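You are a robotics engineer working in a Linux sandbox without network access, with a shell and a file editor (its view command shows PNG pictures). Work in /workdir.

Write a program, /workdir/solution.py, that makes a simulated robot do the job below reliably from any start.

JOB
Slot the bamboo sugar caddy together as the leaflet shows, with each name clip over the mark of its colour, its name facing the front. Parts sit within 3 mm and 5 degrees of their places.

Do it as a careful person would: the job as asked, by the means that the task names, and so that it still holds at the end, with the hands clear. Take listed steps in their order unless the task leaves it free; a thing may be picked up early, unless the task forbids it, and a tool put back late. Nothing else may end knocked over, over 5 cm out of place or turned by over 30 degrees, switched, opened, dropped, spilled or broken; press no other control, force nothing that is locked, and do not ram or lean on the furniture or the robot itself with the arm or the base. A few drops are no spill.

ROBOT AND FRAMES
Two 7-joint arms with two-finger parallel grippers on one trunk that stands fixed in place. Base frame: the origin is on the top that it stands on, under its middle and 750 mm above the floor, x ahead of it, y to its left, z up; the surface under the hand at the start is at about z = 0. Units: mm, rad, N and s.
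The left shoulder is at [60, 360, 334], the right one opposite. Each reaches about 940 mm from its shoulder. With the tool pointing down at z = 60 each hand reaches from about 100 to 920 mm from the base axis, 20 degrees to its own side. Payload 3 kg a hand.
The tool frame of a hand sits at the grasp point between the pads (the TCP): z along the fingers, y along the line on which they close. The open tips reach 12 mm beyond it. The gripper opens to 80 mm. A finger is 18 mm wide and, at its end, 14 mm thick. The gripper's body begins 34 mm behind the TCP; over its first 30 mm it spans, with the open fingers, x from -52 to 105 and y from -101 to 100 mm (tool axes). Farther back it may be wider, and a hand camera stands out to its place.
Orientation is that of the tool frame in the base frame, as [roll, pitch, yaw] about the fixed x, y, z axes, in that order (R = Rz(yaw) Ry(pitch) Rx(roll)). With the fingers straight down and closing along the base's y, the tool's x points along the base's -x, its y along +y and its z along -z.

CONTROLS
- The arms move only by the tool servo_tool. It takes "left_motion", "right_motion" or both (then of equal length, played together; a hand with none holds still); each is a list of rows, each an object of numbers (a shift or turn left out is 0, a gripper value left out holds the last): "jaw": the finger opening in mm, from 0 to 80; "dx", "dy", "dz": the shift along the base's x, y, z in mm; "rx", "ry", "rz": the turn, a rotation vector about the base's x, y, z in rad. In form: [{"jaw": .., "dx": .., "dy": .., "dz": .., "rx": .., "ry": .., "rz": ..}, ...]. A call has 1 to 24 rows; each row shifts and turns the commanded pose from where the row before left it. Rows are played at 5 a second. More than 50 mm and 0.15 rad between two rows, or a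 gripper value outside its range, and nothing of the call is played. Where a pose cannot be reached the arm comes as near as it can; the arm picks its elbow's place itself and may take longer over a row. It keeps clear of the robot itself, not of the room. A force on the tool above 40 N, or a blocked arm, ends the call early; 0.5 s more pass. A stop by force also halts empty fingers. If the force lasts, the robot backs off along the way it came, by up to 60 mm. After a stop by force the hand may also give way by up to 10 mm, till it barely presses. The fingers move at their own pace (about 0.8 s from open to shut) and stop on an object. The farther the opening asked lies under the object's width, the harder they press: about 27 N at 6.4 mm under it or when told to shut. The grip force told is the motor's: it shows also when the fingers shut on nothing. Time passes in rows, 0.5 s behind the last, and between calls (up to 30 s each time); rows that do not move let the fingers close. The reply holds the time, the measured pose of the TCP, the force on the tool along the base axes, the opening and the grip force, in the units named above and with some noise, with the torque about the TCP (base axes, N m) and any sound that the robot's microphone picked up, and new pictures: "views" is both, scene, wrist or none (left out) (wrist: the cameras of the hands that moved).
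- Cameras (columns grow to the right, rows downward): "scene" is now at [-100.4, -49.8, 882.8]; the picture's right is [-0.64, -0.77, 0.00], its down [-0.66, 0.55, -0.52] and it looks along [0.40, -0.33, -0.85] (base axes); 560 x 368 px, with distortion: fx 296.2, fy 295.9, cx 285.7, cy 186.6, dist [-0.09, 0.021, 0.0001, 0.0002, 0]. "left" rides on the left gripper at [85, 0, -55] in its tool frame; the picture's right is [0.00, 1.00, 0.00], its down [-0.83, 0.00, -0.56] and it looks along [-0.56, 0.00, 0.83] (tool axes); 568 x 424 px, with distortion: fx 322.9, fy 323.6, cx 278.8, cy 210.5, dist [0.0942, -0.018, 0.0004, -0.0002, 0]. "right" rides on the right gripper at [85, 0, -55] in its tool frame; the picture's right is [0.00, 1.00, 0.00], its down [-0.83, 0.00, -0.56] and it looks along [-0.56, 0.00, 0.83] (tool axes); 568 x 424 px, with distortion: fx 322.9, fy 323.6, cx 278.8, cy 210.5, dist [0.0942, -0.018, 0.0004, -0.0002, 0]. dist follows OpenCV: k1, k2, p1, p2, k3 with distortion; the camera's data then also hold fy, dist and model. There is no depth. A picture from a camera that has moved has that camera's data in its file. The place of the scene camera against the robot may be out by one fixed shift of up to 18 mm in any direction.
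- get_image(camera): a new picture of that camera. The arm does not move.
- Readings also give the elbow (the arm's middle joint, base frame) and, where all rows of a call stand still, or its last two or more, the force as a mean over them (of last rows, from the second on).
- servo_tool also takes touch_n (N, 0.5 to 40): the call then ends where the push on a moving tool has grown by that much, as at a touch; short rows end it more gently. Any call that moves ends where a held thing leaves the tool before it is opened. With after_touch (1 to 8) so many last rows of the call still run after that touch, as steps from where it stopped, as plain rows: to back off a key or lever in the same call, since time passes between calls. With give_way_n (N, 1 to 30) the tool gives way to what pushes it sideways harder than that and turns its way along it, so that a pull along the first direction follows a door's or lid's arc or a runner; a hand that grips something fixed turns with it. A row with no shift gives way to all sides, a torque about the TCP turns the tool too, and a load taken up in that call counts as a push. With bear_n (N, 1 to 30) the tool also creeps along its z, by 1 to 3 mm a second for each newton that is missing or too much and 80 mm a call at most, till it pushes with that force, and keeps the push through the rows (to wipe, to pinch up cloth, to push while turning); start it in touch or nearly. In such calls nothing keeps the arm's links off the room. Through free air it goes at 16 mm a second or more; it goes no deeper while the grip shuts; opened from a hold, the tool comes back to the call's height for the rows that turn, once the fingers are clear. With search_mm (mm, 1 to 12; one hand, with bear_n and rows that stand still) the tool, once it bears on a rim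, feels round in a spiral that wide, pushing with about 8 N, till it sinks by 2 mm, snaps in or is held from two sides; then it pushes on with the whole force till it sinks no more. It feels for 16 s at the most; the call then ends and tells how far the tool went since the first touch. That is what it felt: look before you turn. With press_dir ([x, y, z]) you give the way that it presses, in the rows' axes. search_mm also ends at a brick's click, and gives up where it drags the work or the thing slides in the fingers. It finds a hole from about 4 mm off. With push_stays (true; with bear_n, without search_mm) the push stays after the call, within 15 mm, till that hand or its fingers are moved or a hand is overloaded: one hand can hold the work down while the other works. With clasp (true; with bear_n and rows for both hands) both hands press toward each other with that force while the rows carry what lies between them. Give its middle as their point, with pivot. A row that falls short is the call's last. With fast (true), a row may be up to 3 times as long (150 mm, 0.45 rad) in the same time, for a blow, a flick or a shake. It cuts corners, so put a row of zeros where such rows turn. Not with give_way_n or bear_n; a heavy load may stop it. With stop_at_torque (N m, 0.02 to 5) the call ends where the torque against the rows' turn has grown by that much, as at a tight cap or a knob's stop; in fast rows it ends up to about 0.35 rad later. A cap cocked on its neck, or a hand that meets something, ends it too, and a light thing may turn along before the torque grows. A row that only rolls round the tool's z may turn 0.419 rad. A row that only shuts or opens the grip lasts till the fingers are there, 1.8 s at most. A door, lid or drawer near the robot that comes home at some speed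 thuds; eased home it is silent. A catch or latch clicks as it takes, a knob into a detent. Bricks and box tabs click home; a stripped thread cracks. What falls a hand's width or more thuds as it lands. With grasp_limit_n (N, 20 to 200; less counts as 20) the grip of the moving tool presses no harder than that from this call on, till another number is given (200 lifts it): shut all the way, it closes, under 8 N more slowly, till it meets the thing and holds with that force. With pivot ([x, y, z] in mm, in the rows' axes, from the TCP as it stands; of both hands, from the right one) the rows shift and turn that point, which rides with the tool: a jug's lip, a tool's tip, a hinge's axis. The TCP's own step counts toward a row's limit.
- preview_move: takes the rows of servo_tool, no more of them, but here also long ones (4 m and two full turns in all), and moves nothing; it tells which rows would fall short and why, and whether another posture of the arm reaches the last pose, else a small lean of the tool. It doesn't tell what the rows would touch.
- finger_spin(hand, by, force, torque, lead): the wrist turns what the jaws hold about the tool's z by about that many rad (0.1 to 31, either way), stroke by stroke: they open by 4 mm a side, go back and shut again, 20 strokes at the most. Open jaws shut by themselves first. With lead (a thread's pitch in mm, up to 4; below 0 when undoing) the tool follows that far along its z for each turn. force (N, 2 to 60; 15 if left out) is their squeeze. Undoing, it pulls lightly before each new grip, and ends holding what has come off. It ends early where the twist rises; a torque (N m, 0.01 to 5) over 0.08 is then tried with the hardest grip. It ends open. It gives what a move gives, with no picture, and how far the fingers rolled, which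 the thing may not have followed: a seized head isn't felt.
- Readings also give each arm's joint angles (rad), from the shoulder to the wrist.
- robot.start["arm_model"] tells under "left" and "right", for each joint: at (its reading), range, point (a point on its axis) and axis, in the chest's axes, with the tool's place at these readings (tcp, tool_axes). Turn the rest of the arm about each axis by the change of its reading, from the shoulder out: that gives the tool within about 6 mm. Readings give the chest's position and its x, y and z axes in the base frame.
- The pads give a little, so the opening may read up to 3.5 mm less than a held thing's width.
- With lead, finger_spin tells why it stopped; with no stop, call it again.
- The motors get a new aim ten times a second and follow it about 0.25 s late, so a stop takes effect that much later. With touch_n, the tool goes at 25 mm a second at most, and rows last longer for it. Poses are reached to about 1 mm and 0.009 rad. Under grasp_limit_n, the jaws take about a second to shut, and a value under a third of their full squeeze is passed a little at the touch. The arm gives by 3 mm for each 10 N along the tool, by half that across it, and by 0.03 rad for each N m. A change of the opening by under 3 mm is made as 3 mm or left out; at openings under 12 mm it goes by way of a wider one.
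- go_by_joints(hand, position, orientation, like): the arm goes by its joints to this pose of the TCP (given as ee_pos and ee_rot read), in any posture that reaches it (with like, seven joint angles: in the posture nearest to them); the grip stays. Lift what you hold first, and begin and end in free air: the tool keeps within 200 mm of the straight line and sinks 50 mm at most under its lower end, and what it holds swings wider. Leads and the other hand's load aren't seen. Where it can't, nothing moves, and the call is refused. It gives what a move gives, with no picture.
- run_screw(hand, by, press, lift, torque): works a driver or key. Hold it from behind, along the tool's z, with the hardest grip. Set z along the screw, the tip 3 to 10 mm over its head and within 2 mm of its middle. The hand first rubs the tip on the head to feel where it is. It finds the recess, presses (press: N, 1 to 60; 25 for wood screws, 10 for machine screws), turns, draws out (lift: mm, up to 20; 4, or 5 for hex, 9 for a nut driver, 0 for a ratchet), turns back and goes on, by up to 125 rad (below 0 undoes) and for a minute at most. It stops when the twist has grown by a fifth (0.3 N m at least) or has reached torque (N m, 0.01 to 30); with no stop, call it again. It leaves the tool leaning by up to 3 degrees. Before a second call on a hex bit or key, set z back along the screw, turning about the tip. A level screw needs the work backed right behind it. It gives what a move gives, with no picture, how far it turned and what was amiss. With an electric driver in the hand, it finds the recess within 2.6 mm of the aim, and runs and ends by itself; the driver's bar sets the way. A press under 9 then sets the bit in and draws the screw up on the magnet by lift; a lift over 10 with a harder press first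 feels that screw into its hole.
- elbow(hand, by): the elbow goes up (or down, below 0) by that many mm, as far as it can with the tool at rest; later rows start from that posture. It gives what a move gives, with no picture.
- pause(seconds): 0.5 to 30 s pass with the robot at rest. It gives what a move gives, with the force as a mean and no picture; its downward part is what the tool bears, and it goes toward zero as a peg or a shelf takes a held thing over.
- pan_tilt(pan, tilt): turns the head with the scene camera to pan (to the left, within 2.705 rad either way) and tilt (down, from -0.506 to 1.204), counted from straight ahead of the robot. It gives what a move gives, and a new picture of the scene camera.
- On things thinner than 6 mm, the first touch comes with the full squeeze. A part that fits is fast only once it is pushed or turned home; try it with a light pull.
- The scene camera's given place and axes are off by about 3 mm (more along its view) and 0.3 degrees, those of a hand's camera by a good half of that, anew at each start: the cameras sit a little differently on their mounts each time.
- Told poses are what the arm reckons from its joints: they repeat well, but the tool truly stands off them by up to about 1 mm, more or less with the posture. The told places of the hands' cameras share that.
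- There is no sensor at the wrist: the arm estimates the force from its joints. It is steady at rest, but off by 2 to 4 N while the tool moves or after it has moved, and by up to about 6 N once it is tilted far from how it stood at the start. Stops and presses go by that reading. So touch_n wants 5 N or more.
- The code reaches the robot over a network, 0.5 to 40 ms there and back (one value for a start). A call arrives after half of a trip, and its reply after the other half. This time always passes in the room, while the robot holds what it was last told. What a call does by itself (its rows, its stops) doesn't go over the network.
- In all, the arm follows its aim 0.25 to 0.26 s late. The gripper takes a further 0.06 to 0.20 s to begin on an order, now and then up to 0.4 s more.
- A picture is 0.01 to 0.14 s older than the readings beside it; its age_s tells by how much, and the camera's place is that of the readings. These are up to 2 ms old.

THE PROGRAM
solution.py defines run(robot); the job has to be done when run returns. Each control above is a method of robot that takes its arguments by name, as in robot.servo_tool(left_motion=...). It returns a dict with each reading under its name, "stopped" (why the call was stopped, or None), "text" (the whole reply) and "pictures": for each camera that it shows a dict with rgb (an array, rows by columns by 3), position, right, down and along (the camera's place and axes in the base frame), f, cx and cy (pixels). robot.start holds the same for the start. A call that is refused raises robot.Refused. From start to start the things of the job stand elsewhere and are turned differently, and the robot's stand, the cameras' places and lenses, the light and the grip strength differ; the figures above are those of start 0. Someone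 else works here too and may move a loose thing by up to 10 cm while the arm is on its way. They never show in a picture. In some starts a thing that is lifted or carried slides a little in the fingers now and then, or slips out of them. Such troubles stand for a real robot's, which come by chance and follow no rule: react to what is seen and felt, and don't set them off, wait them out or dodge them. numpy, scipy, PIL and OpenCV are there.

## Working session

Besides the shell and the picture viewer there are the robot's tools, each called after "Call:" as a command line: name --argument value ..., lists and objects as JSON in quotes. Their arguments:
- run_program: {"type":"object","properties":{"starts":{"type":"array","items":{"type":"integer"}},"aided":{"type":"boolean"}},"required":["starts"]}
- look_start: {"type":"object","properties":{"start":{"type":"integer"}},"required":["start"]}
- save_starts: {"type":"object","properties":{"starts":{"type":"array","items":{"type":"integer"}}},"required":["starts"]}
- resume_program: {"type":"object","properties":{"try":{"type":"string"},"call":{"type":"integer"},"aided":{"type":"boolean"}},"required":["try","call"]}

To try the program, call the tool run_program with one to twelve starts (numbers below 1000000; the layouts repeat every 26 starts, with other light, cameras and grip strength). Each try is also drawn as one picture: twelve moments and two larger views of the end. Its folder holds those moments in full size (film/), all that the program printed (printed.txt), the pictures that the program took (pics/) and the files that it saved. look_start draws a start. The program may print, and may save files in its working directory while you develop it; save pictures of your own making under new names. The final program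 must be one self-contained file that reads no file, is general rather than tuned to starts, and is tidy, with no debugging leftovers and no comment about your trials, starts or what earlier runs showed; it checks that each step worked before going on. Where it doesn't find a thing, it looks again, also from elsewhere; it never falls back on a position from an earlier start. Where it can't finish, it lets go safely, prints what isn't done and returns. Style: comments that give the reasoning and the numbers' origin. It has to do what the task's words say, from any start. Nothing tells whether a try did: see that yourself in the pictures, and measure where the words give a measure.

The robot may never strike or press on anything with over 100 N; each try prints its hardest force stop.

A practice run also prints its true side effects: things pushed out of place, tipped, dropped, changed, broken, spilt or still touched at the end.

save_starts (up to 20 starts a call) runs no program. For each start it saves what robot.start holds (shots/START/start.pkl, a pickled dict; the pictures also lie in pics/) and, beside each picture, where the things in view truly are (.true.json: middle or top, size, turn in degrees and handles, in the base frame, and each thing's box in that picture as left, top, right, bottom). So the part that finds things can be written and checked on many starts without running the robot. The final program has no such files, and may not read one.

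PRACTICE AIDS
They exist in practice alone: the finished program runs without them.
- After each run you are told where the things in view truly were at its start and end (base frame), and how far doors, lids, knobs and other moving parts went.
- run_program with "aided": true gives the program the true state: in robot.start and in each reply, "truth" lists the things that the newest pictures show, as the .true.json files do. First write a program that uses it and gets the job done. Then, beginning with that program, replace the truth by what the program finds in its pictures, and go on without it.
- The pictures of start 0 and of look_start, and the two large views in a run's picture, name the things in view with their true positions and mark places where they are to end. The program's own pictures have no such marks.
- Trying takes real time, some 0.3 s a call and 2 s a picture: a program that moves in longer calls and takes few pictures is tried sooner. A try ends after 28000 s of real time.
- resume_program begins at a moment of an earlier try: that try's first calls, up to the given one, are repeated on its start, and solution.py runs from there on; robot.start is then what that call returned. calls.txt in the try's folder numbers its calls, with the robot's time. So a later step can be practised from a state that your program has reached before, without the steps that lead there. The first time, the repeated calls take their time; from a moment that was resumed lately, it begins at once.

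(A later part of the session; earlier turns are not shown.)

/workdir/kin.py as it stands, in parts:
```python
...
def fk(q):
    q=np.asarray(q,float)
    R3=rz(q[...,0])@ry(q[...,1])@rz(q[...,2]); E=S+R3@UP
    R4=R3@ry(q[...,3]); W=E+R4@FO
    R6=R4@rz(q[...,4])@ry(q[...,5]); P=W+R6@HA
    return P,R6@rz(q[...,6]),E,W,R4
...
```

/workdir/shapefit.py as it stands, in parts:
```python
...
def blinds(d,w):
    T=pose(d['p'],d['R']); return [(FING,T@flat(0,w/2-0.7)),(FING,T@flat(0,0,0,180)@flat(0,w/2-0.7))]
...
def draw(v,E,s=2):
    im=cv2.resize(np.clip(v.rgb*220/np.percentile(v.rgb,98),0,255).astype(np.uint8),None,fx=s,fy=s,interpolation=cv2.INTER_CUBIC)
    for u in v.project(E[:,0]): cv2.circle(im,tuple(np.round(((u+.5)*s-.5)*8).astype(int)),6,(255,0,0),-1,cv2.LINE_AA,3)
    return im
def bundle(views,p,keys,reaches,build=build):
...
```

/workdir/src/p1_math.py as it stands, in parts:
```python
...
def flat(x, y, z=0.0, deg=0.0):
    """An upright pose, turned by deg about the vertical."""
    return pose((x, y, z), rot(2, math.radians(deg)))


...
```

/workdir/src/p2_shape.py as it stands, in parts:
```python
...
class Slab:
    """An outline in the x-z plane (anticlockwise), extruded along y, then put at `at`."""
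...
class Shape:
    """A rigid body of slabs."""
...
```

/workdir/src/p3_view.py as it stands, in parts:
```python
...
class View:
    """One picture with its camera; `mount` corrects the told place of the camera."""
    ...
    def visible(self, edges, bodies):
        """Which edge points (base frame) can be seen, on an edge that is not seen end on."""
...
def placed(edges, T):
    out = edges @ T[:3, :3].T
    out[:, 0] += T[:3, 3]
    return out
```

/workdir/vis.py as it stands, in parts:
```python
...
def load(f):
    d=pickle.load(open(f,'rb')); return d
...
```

View /workdir/pics/m.png

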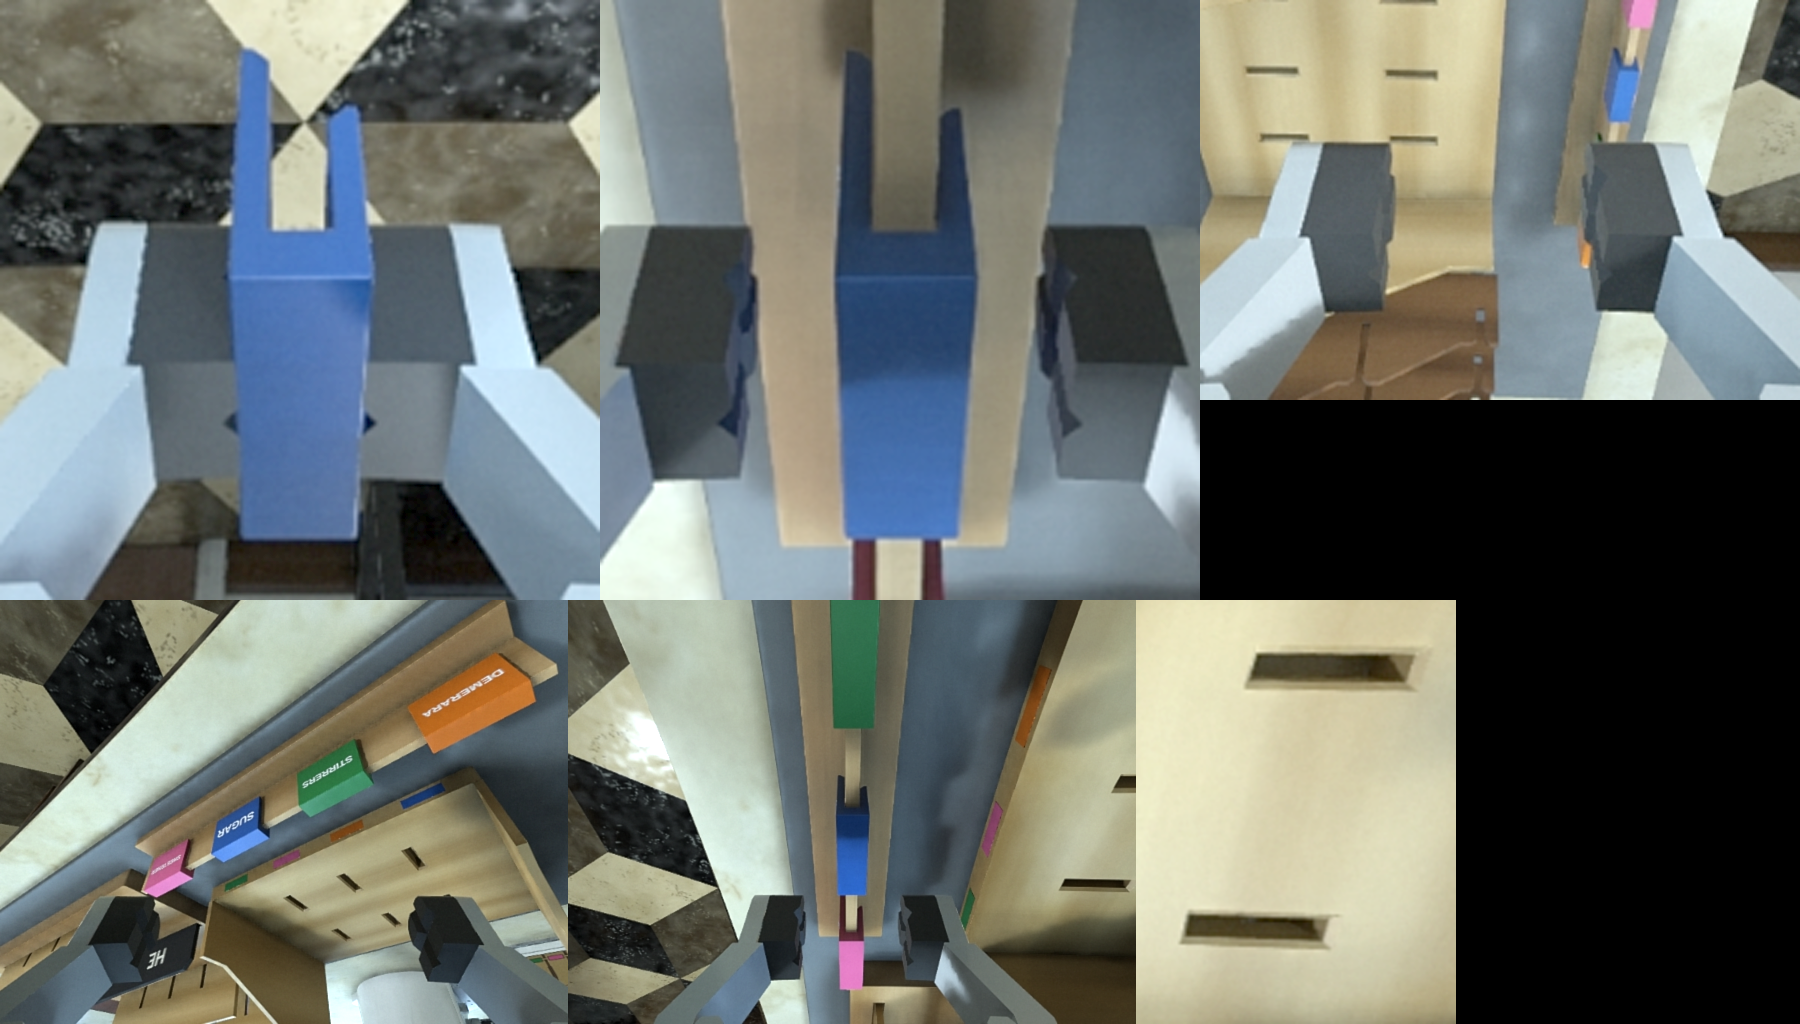

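```bash
cd /workdir; cat > shapefit2.py <<'E'
from shapefit import *
p=pickle.load(open('shape_p.pkl','rb'))
p.update(rx=165,ry=-20,ryaw=0,rz=0,ft=6,rt=5,th=5.8,gap=2.8,top=45,web=40,lf=16,lb=24,cl=20,y0=-105,y1=-35,y2=35,y3=105,rL=135,rW=20)
def build2(p):
    T=flat(p['x'],p['y'],p['z'],p['yaw'])@flat(p['rx'],p['ry'],p['rz'],p['ryaw'])
    t,g=p['th'],p['gap']
    o=[(-t,p['lb']),(-g,p['lb']+2),(-g,p['web']),(g,p['web']),(g,p['lf']+2),(t,p['lf']),(t,p['top']),(-t,p['top'])]
    clip=Shape(Slab(o,2*p['cl']),step=2)
    rail=Shape(Slab(box(-p['rW'],p['rW'],0,p['ft']),2*p['rL']),Slab(box(-p['rt']/2,p['rt']/2,p['ft'],40),2*p['rL']))
    return [(rail,T)]+[(clip,T@flat(0,p[f'y{i}'])) for i in range(4)]
views=[]
for r,n,w in [('005',n,80) for n in 'k0 k1 k2 k2b f2 f1 f1b s1 top'.split()]+[('007','clip_pre',30),('007','clip_at',30)]:
    d=pickle.load(open(f'runs/{r}_start12/{n}.pkl','rb')); views.append(View(d['pic'],blinds(d,w)))
p=bundle(views,p,'rx ry rz ryaw ft'.split(),(8,6,5,4),build2)
p=bundle(views,p,'rx ry rz ryaw ft rt th gap top web lf lb cl y0 y1 y2 y3 rL rW'.split(),(5,4,3,3,2,2),build2)
B=build2(p); E=np.concatenate([placed(s.edges,T) for s,T in B])
ims=[draw(v,E[v.visible(E,B)],1.5) for v in [views[i] for i in(2,9)]]
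cv2.imwrite('pics/m.png',np.hstack(ims)[...,::-1])
import kin
def jac(q):
    P,R,*_=kin.fk(q); Q=q+1e-5*np.eye(7); P2,R2,*_=kin.fk(Q)
    return np.r_[((P2-P)/1e-5).T,(Rotation.from_matrix(R2@R.T).as_rotvec()/1e-5).T]
def sim(q,d,rv=(0,0,0),n=40):
    q=np.array(q,float)
    for i in range(n): q=q+np.linalg.pinv(jac(q))@np.r_[d,rv]/n
    return q
print(sim([0.717,-0.421,0.148,2.752,-0.18,1.086,-0.59],[0,0,-121]),[0.651,-0.065,0.176,2.815,-0.335,0.688,-0.419])
print(sim([0.07,-0.354,0.134,2.644,0.058,0.852,0.157],[0,0,0],[0,0,np.pi/2]),[0.309,-0.354,-0.106,2.646,-0.051,0.852,-1.33])
print(sim([-1.925,0.681,1.845,2.313,-0.73,1.162,-1.21],[0,0,-207]),[-1.424,0.707,1.114,2.379,-1.07,0.726,-1.021])
E
python3 shapefit2.py | grep -v rms
```

```text
{'rx': 164.64, 'ry': -20.09, 'rz': 0.28, 'ryaw': 0.07, 'ft': 7.26}
{'rx': 164.95, 'ry': -20.15, 'rz': 0.72, 'ryaw': 0.08, 'ft': 6.9, 'rt': 5.02, 'th': 5.72, 'gap': 0.19, 'top': 44.82, 'web': 39.28, 'lf': 16.43, 'lb': 25.51, 'cl': 19.87, 'y0': -104.97, 'y1': -35.01, 'y2': 34.81, 'y3': 104.89, 'rL': 134.84, 'rW': 19.75}
[ 0.66 -0.07  0.17  2.82 -0.34  0.69 -0.42] [0.651, -0.065, 0.176, 2.815, -0.335, 0.688, -0.419]
[ 0.31 -0.36 -0.11  2.65 -0.05  0.85 -1.33] [0.309, -0.354, -0.106, 2.646, -0.051, 0.852, -1.33]
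[-1.43  0.73  1.13  2.38 -1.1   0.75 -1.01] [-1.424, 0.707, 1.114, 2.379, -1.07, 0.726, -1.021]
```

View /workdir/pics/m.png

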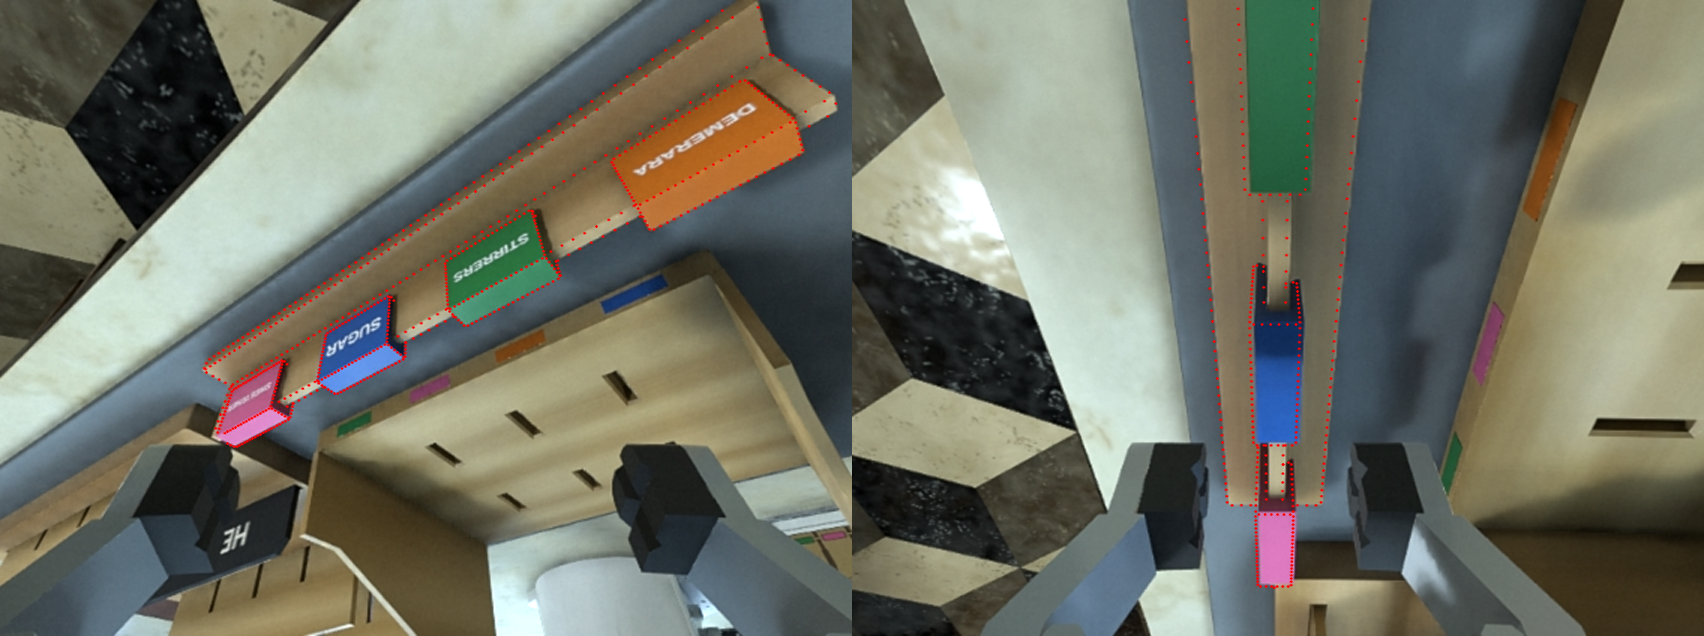

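```bash
cd /workdir; ls -la . src; cat src/p0_head.py src/p1_math.py src/p2_shape.py src/p3_view.py
```

```text
.:
total 76
drwxr-xr-x  8 agent agent 4096 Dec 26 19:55 .
drwxr-xr-x 22 root  root  4096 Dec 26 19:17 ..
drwxr-xr-x  2 agent agent 4096 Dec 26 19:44 __pycache__
-rw-r--r--  1 agent agent 5289 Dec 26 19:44 explib.py
-rw-r--r--  1 agent agent 1931 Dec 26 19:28 kin.py
-rw-r--r--  1 agent agent  802 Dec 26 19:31 mont.py
drwxr-xr-x  2 agent agent 4096 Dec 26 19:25 pics
drwxr-xr-x  8 agent agent 4096 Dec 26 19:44 runs
-rw-r--r--  1 agent agent 1208 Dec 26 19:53 shape_p.pkl
-rw-r--r--  1 agent agent 4402 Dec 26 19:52 shapefit.py
-rw-r--r--  1 agent agent 1906 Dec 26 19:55 shapefit2.py
drwxr-xr-x 28 agent agent 4096 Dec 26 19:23 shots
-rw-r--r--  1 agent agent 1255 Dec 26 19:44 solution.py
drwxr-xr-x  2 agent agent 4096 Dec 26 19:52 src
drwxr-xr-x  3 agent agent 4096 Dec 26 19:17 start0
-rw-r--r--  1 agent agent  645 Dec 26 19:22 tab.py
-rw-r--r--  1 agent agent 2041 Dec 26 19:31 vis.py

src:
total 28
drwxr-xr-x 2 agent agent 4096 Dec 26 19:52 .
drwxr-xr-x 8 agent agent 4096 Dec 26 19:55 ..
-rw-r--r-- 1 agent agent  141 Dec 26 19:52 p0_head.py
-rw-r--r-- 1 agent agent 1217 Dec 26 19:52 p1_math.py
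-rw-r--r-- 1 agent agent 3891 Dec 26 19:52 p2_shape.py
-rw-r--r-- 1 agent agent 4757 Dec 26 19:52 p3_view.py
import itertools
import math

import cv2
import numpy as np
from numpy.linalg import inv, norm
from scipy.spatial.transform import Rotation


# ---------------------------------------------------------------- poses

def rot(axis, angle):
    """Rotation matrix (or a stack of them) about axis 0, 1 or 2."""
    angle = np.asarray(angle, float)
    i, j = (axis + 1) % 3, (axis + 2) % 3
    R = np.zeros(angle.shape + (3, 3))
    R[..., axis, axis] = 1
    R[..., i, i] = R[..., j, j] = np.cos(angle)
    R[..., j, i] = np.sin(angle)
    R[..., i, j] = -R[..., j, i]
    return R


def pose(at=(0, 0, 0), R=np.eye(3)):
    T = np.eye(4)
    T[:3, :3], T[:3, 3] = R, at
    return T


def flat(x, y, z=0.0, deg=0.0):
    """An upright pose, turned by deg about the vertical."""
    return pose((x, y, z), rot(2, math.radians(deg)))


def nudge(v):
    """The pose of a shift v[:3] and a rotation vector v[3:]."""
    return pose(v[:3], Rotation.from_rotvec(v[3:]).as_matrix())


def apart(A, B):
    """Shift and rotation vector that lead from pose A to pose B, in A's axes."""
    D = inv(A) @ B
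    return np.r_[D[:3, 3], Rotation.from_matrix(D[:3, :3]).as_rotvec()]


def apply(T, points):
    return points @ T[:3, :3].T + T[:3, 3]


def heading(T):
    return math.degrees(math.atan2(T[1, 0], T[0, 0]))


def raised(T, dz):
    return flat(0, 0, dz) @ T


# ---------------------------------------------------------------- shapes

class Slab:
    """An outline in the x-z plane (anticlockwise), extruded along y, then put at `at`."""

    CELL = 0.25  # mm per cell of the raster that answers "is this point inside?"

    def __init__(self, outline, thick, at=np.eye(4), holes=()):
        self.outline, self.half, self.at = np.array(outline, float), thick / 2, at
        self.holes = [np.array(h, float)[::-1] for h in holes]
        self.lo, self.hi = self.outline.min(0), self.outline.max(0)
        raster = np.zeros(((self.hi - self.lo) / self.CELL).astype(int)[::-1] + 2, np.uint8)
        cv2.fillPoly(raster, [np.round((o - self.lo) / self.CELL).astype(np.int32)
                              for o in [self.outline] + self.holes], 1)
        # Shrunk by half a millimetre, so that a slab does not hide its own edges.
        self.raster = cv2.erode(raster, np.ones((5, 5), np.uint8), borderValue=0) > 0

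    def edges(self, step):
        """Points along all edges: rows of [point, tangent, normal of either face]."""
        rows = []
        for ring in [self.outline] + self.holes:
            ring = np.insert(ring, 1, 0.0, axis=1)
            ways = np.roll(ring, -1, 0) - ring
            lengths = np.linalg.norm(ways, axis=1)
            ways /= lengths[:, None]
            outs = np.stack([ways[:, 2], 0 * lengths, -ways[:, 0]], 1)
            across = np.array([0.0, 1, 0])
            for i, (p, way, out, length) in enumerate(zip(ring, ways, outs, lengths)):
                if length > 4:  # shorter edges drown in the blur of their neighbours
                    for s in self._spread(length, step):
                        for side in (-across, across):
                            rows.append([p + s * way + self.half * side, way, out, side])
                if out @ outs[i - 1] < 0.8 and min(length, lengths[i - 1]) > 4:
                    for s in self._spread(2 * self.half, step):
                        rows.append([p + (s - self.half) * across, across, out, outs[i - 1]])
        rows = np.array(rows) @ self.at[:3, :3].T
        rows[:, 0] += self.at[:3, 3]
        return rows

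    @staticmethod
    def _spread(length, step):
        n = max(1, int(length / step + 0.37))
        return (np.arange(n) + 0.5) * length / n

    def hides(self, T, eye, points):
        """Which of the points this slab, on a body at T, hides from the eye."""
        back = inv(T @ self.at)
        a = apply(back, points)
        d = apply(back, eye) - a
        d[np.abs(d) < 1e-9] = 1e-9
        t0 = (np.array([self.lo[0], 0.4 - self.half, self.lo[1]]) - a) / d
        t1 = (np.array([self.hi[0], self.half - 0.4, self.hi[1]]) - a) / d
        enter = np.maximum(np.minimum(t0, t1).max(1), 0)
        leave = np.minimum(np.maximum(t0, t1).min(1), 1)
        hit = np.flatnonzero(enter < leave)
        t = enter[hit, None] + (leave - enter)[hit, None] * np.linspace(0.02, 0.98, 9)
        xz = a[hit, None, ::2] + t[..., None] * d[hit, None, ::2]
        cell = np.round((xz - self.lo) / self.CELL).astype(int)
        hidden = np.zeros(len(points), bool)
        hidden[hit] = self.raster[cell[..., 1], cell[..., 0]].any(1)
        return hidden


class Shape:
    """A rigid body of slabs."""

    def __init__(self, *slabs, step=4.0):
        self.slabs = slabs
        self.edges = np.concatenate([s.edges(step) for s in slabs])
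        self.points = self.edges[:, 0]


def box(x0, x1, z0, z1):
    return [(x0, z0), (x1, z0), (x1, z1), (x0, z1)]


def slot(x, mouth, root, half=2.9, bevel=2.5):
    """Outline points of a slot with a bevelled mouth, in anticlockwise order."""
    s = 1 if root > mouth else -1
    return [(x - s * (half + bevel), mouth), (x - s * half, mouth + s * bevel), (x - s * half, root),
            (x + s * half, root), (x + s * half, mouth + s * bevel), (x + s * (half + bevel), mouth)]


# ---------------------------------------------------------------- seeing

class View:
    """One picture with its camera; `mount` corrects the told place of the camera."""

    def __init__(self, picture, blinds=(), mount=np.eye(4)):
        axes = np.array([picture["right"], picture["down"], picture["along"]], float).T
        self.told = pose(picture["position"], Rotation.from_matrix(axes).as_matrix())
        self.cam = self.told @ mount
        self.f = np.array([picture["f"], picture.get("fy", picture["f"])])
        self.centre = np.array([picture["cx"], picture["cy"]])
        self.dist = np.array(picture.get("dist", np.zeros(5)), float)
        self.rgb = np.asarray(picture["rgb"], np.float32)
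        self.size = np.array(self.rgb.shape[1::-1])
        self.blinds = list(blinds)  # (shape, pose) of what stands before the lens
        smooth = cv2.GaussianBlur(self.rgb, (0, 0), 0.8)
        self.slope = [cv2.Sobel(smooth, cv2.CV_32F, *d, scale=1 / 8) for d in ((1, 0), (0, 1))]
        # Edges are judged against the local brightness, so dark wood counts like pale wood.
        grey = cv2.GaussianBlur(self.rgb.mean(2), (0, 0), 3)
        self.level = grey + 0.25 * grey.mean()

    def project(self, points, cam=None):
        c = apply(inv(self.cam if cam is None else cam), points)
        xy = np.clip(c[..., :2] / np.maximum(c[..., 2:], 1e-3), -2, 2)
        x, y = xy[..., 0], xy[..., 1]
        r2 = x * x + y * y
        k1, k2, p1, p2, k3 = self.dist
        near = np.minimum(r2, 2)  # the lens polynomial folds back far outside the picture
        gain = 1 + near * (k1 + near * (k2 + near * k3))
        return np.stack([x * gain + 2 * p1 * x * y + p2 * (r2 + 2 * x * x),
                         y * gain + p1 * (r2 + 2 * y * y) + 2 * p2 * x * y], -1) * self.f + self.centre

    def inside(self, uv, border=4):
        return np.all((uv > border) & (uv < self.size - 1 - border), -1)

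    def open_to(self, points, bodies):
        """Which points are in the picture and behind none of the (shape, pose) bodies."""
        free = self.inside(self.project(points))
        for shape, T in list(bodies) + self.blinds:
            for slab in shape.slabs:
                free[free] = ~slab.hides(T, self.cam[:3, 3], points[free])
        return free

    def visible(self, edges, bodies):
        """Which edge points (base frame) can be seen, on an edge that is not seen end on."""
        to_eye = self.cam[:3, 3] - edges[:, 0]
        to_eye /= np.linalg.norm(to_eye, axis=1)[:, None]
        along, face_a, face_b = np.einsum("nkj,nj->kn", edges[:, 1:], to_eye)
        seen = (np.maximum(face_a, face_b) > 0.03) & (np.abs(along) < 0.96)
        seen[seen] = self.open_to(edges[seen, 0], bodies)
        return seen

    def trace(self, edges):
        """Pixels of edge points, and the unit vectors along and across the edge there."""
        uv = self.project(edges[..., 0, :])
        along = self.project(edges[..., 0, :] + edges[..., 1, :]) - uv
        along /= np.linalg.norm(along, axis=-1, keepdims=True) + 1e-9
        return uv, along, along[..., ::-1] * (1, -1)

    @staticmethod
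    def sample(image, uv):
        uv = uv.astype(np.float32)
        return cv2.remap(image, uv[..., 0], uv[..., 1], cv2.INTER_LINEAR, borderMode=cv2.BORDER_REPLICATE)

    def find_edges(self, edges, reach):
        """For each edge point: where the picture's nearest good edge lies, its normal and a weight."""
        uv, along, across = self.trace(edges)
        offsets = np.arange(-reach - 0.5, reach + 0.6, 0.5)
        line = uv[:, None] + offsets[:, None] * across[:, None]
        gx, gy = (sum(self.sample(s, line + k * along[:, None]) for k in (-1.5, 0, 1.5)) / 3 for s in self.slope)
        normal = np.linalg.norm(gx * across[:, None, :1] + gy * across[:, None, 1:], axis=2)
        astray = np.linalg.norm(gx * along[:, None, :1] + gy * along[:, None, 1:], axis=2)
        level = self.sample(self.level, uv[:, None])
        left, mid, right = normal[:, :-2], normal[:, 1:-1], normal[:, 2:]
        contrast = np.maximum(mid - 1.5 * astray[:, 1:-1], 0) / level
        # Weight: a half at a slope of 4 % of the brightness per pixel, well above the grain.
        weight = ((mid >= left) & (mid > right)) * contrast ** 2 / (contrast ** 2 + 0.04 ** 2)
        best = np.argmax(weight * np.exp(-0.5 * (offsets[1:-1] / (0.6 * reach)) ** 2), 1)
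        n = np.arange(len(uv))
        a, b, c = left[n, best], mid[n, best], right[n, best]
        shift = offsets[best + 1] + np.clip(0.25 * (a - c) / np.minimum(a - 2 * b + c, -1e-6), -0.25, 0.25)
        return uv + shift[:, None] * across, across, weight[n, best]


def placed(edges, T):
    out = edges @ T[:3, :3].T
    out[:, 0] += T[:3, 3]
    return out
```

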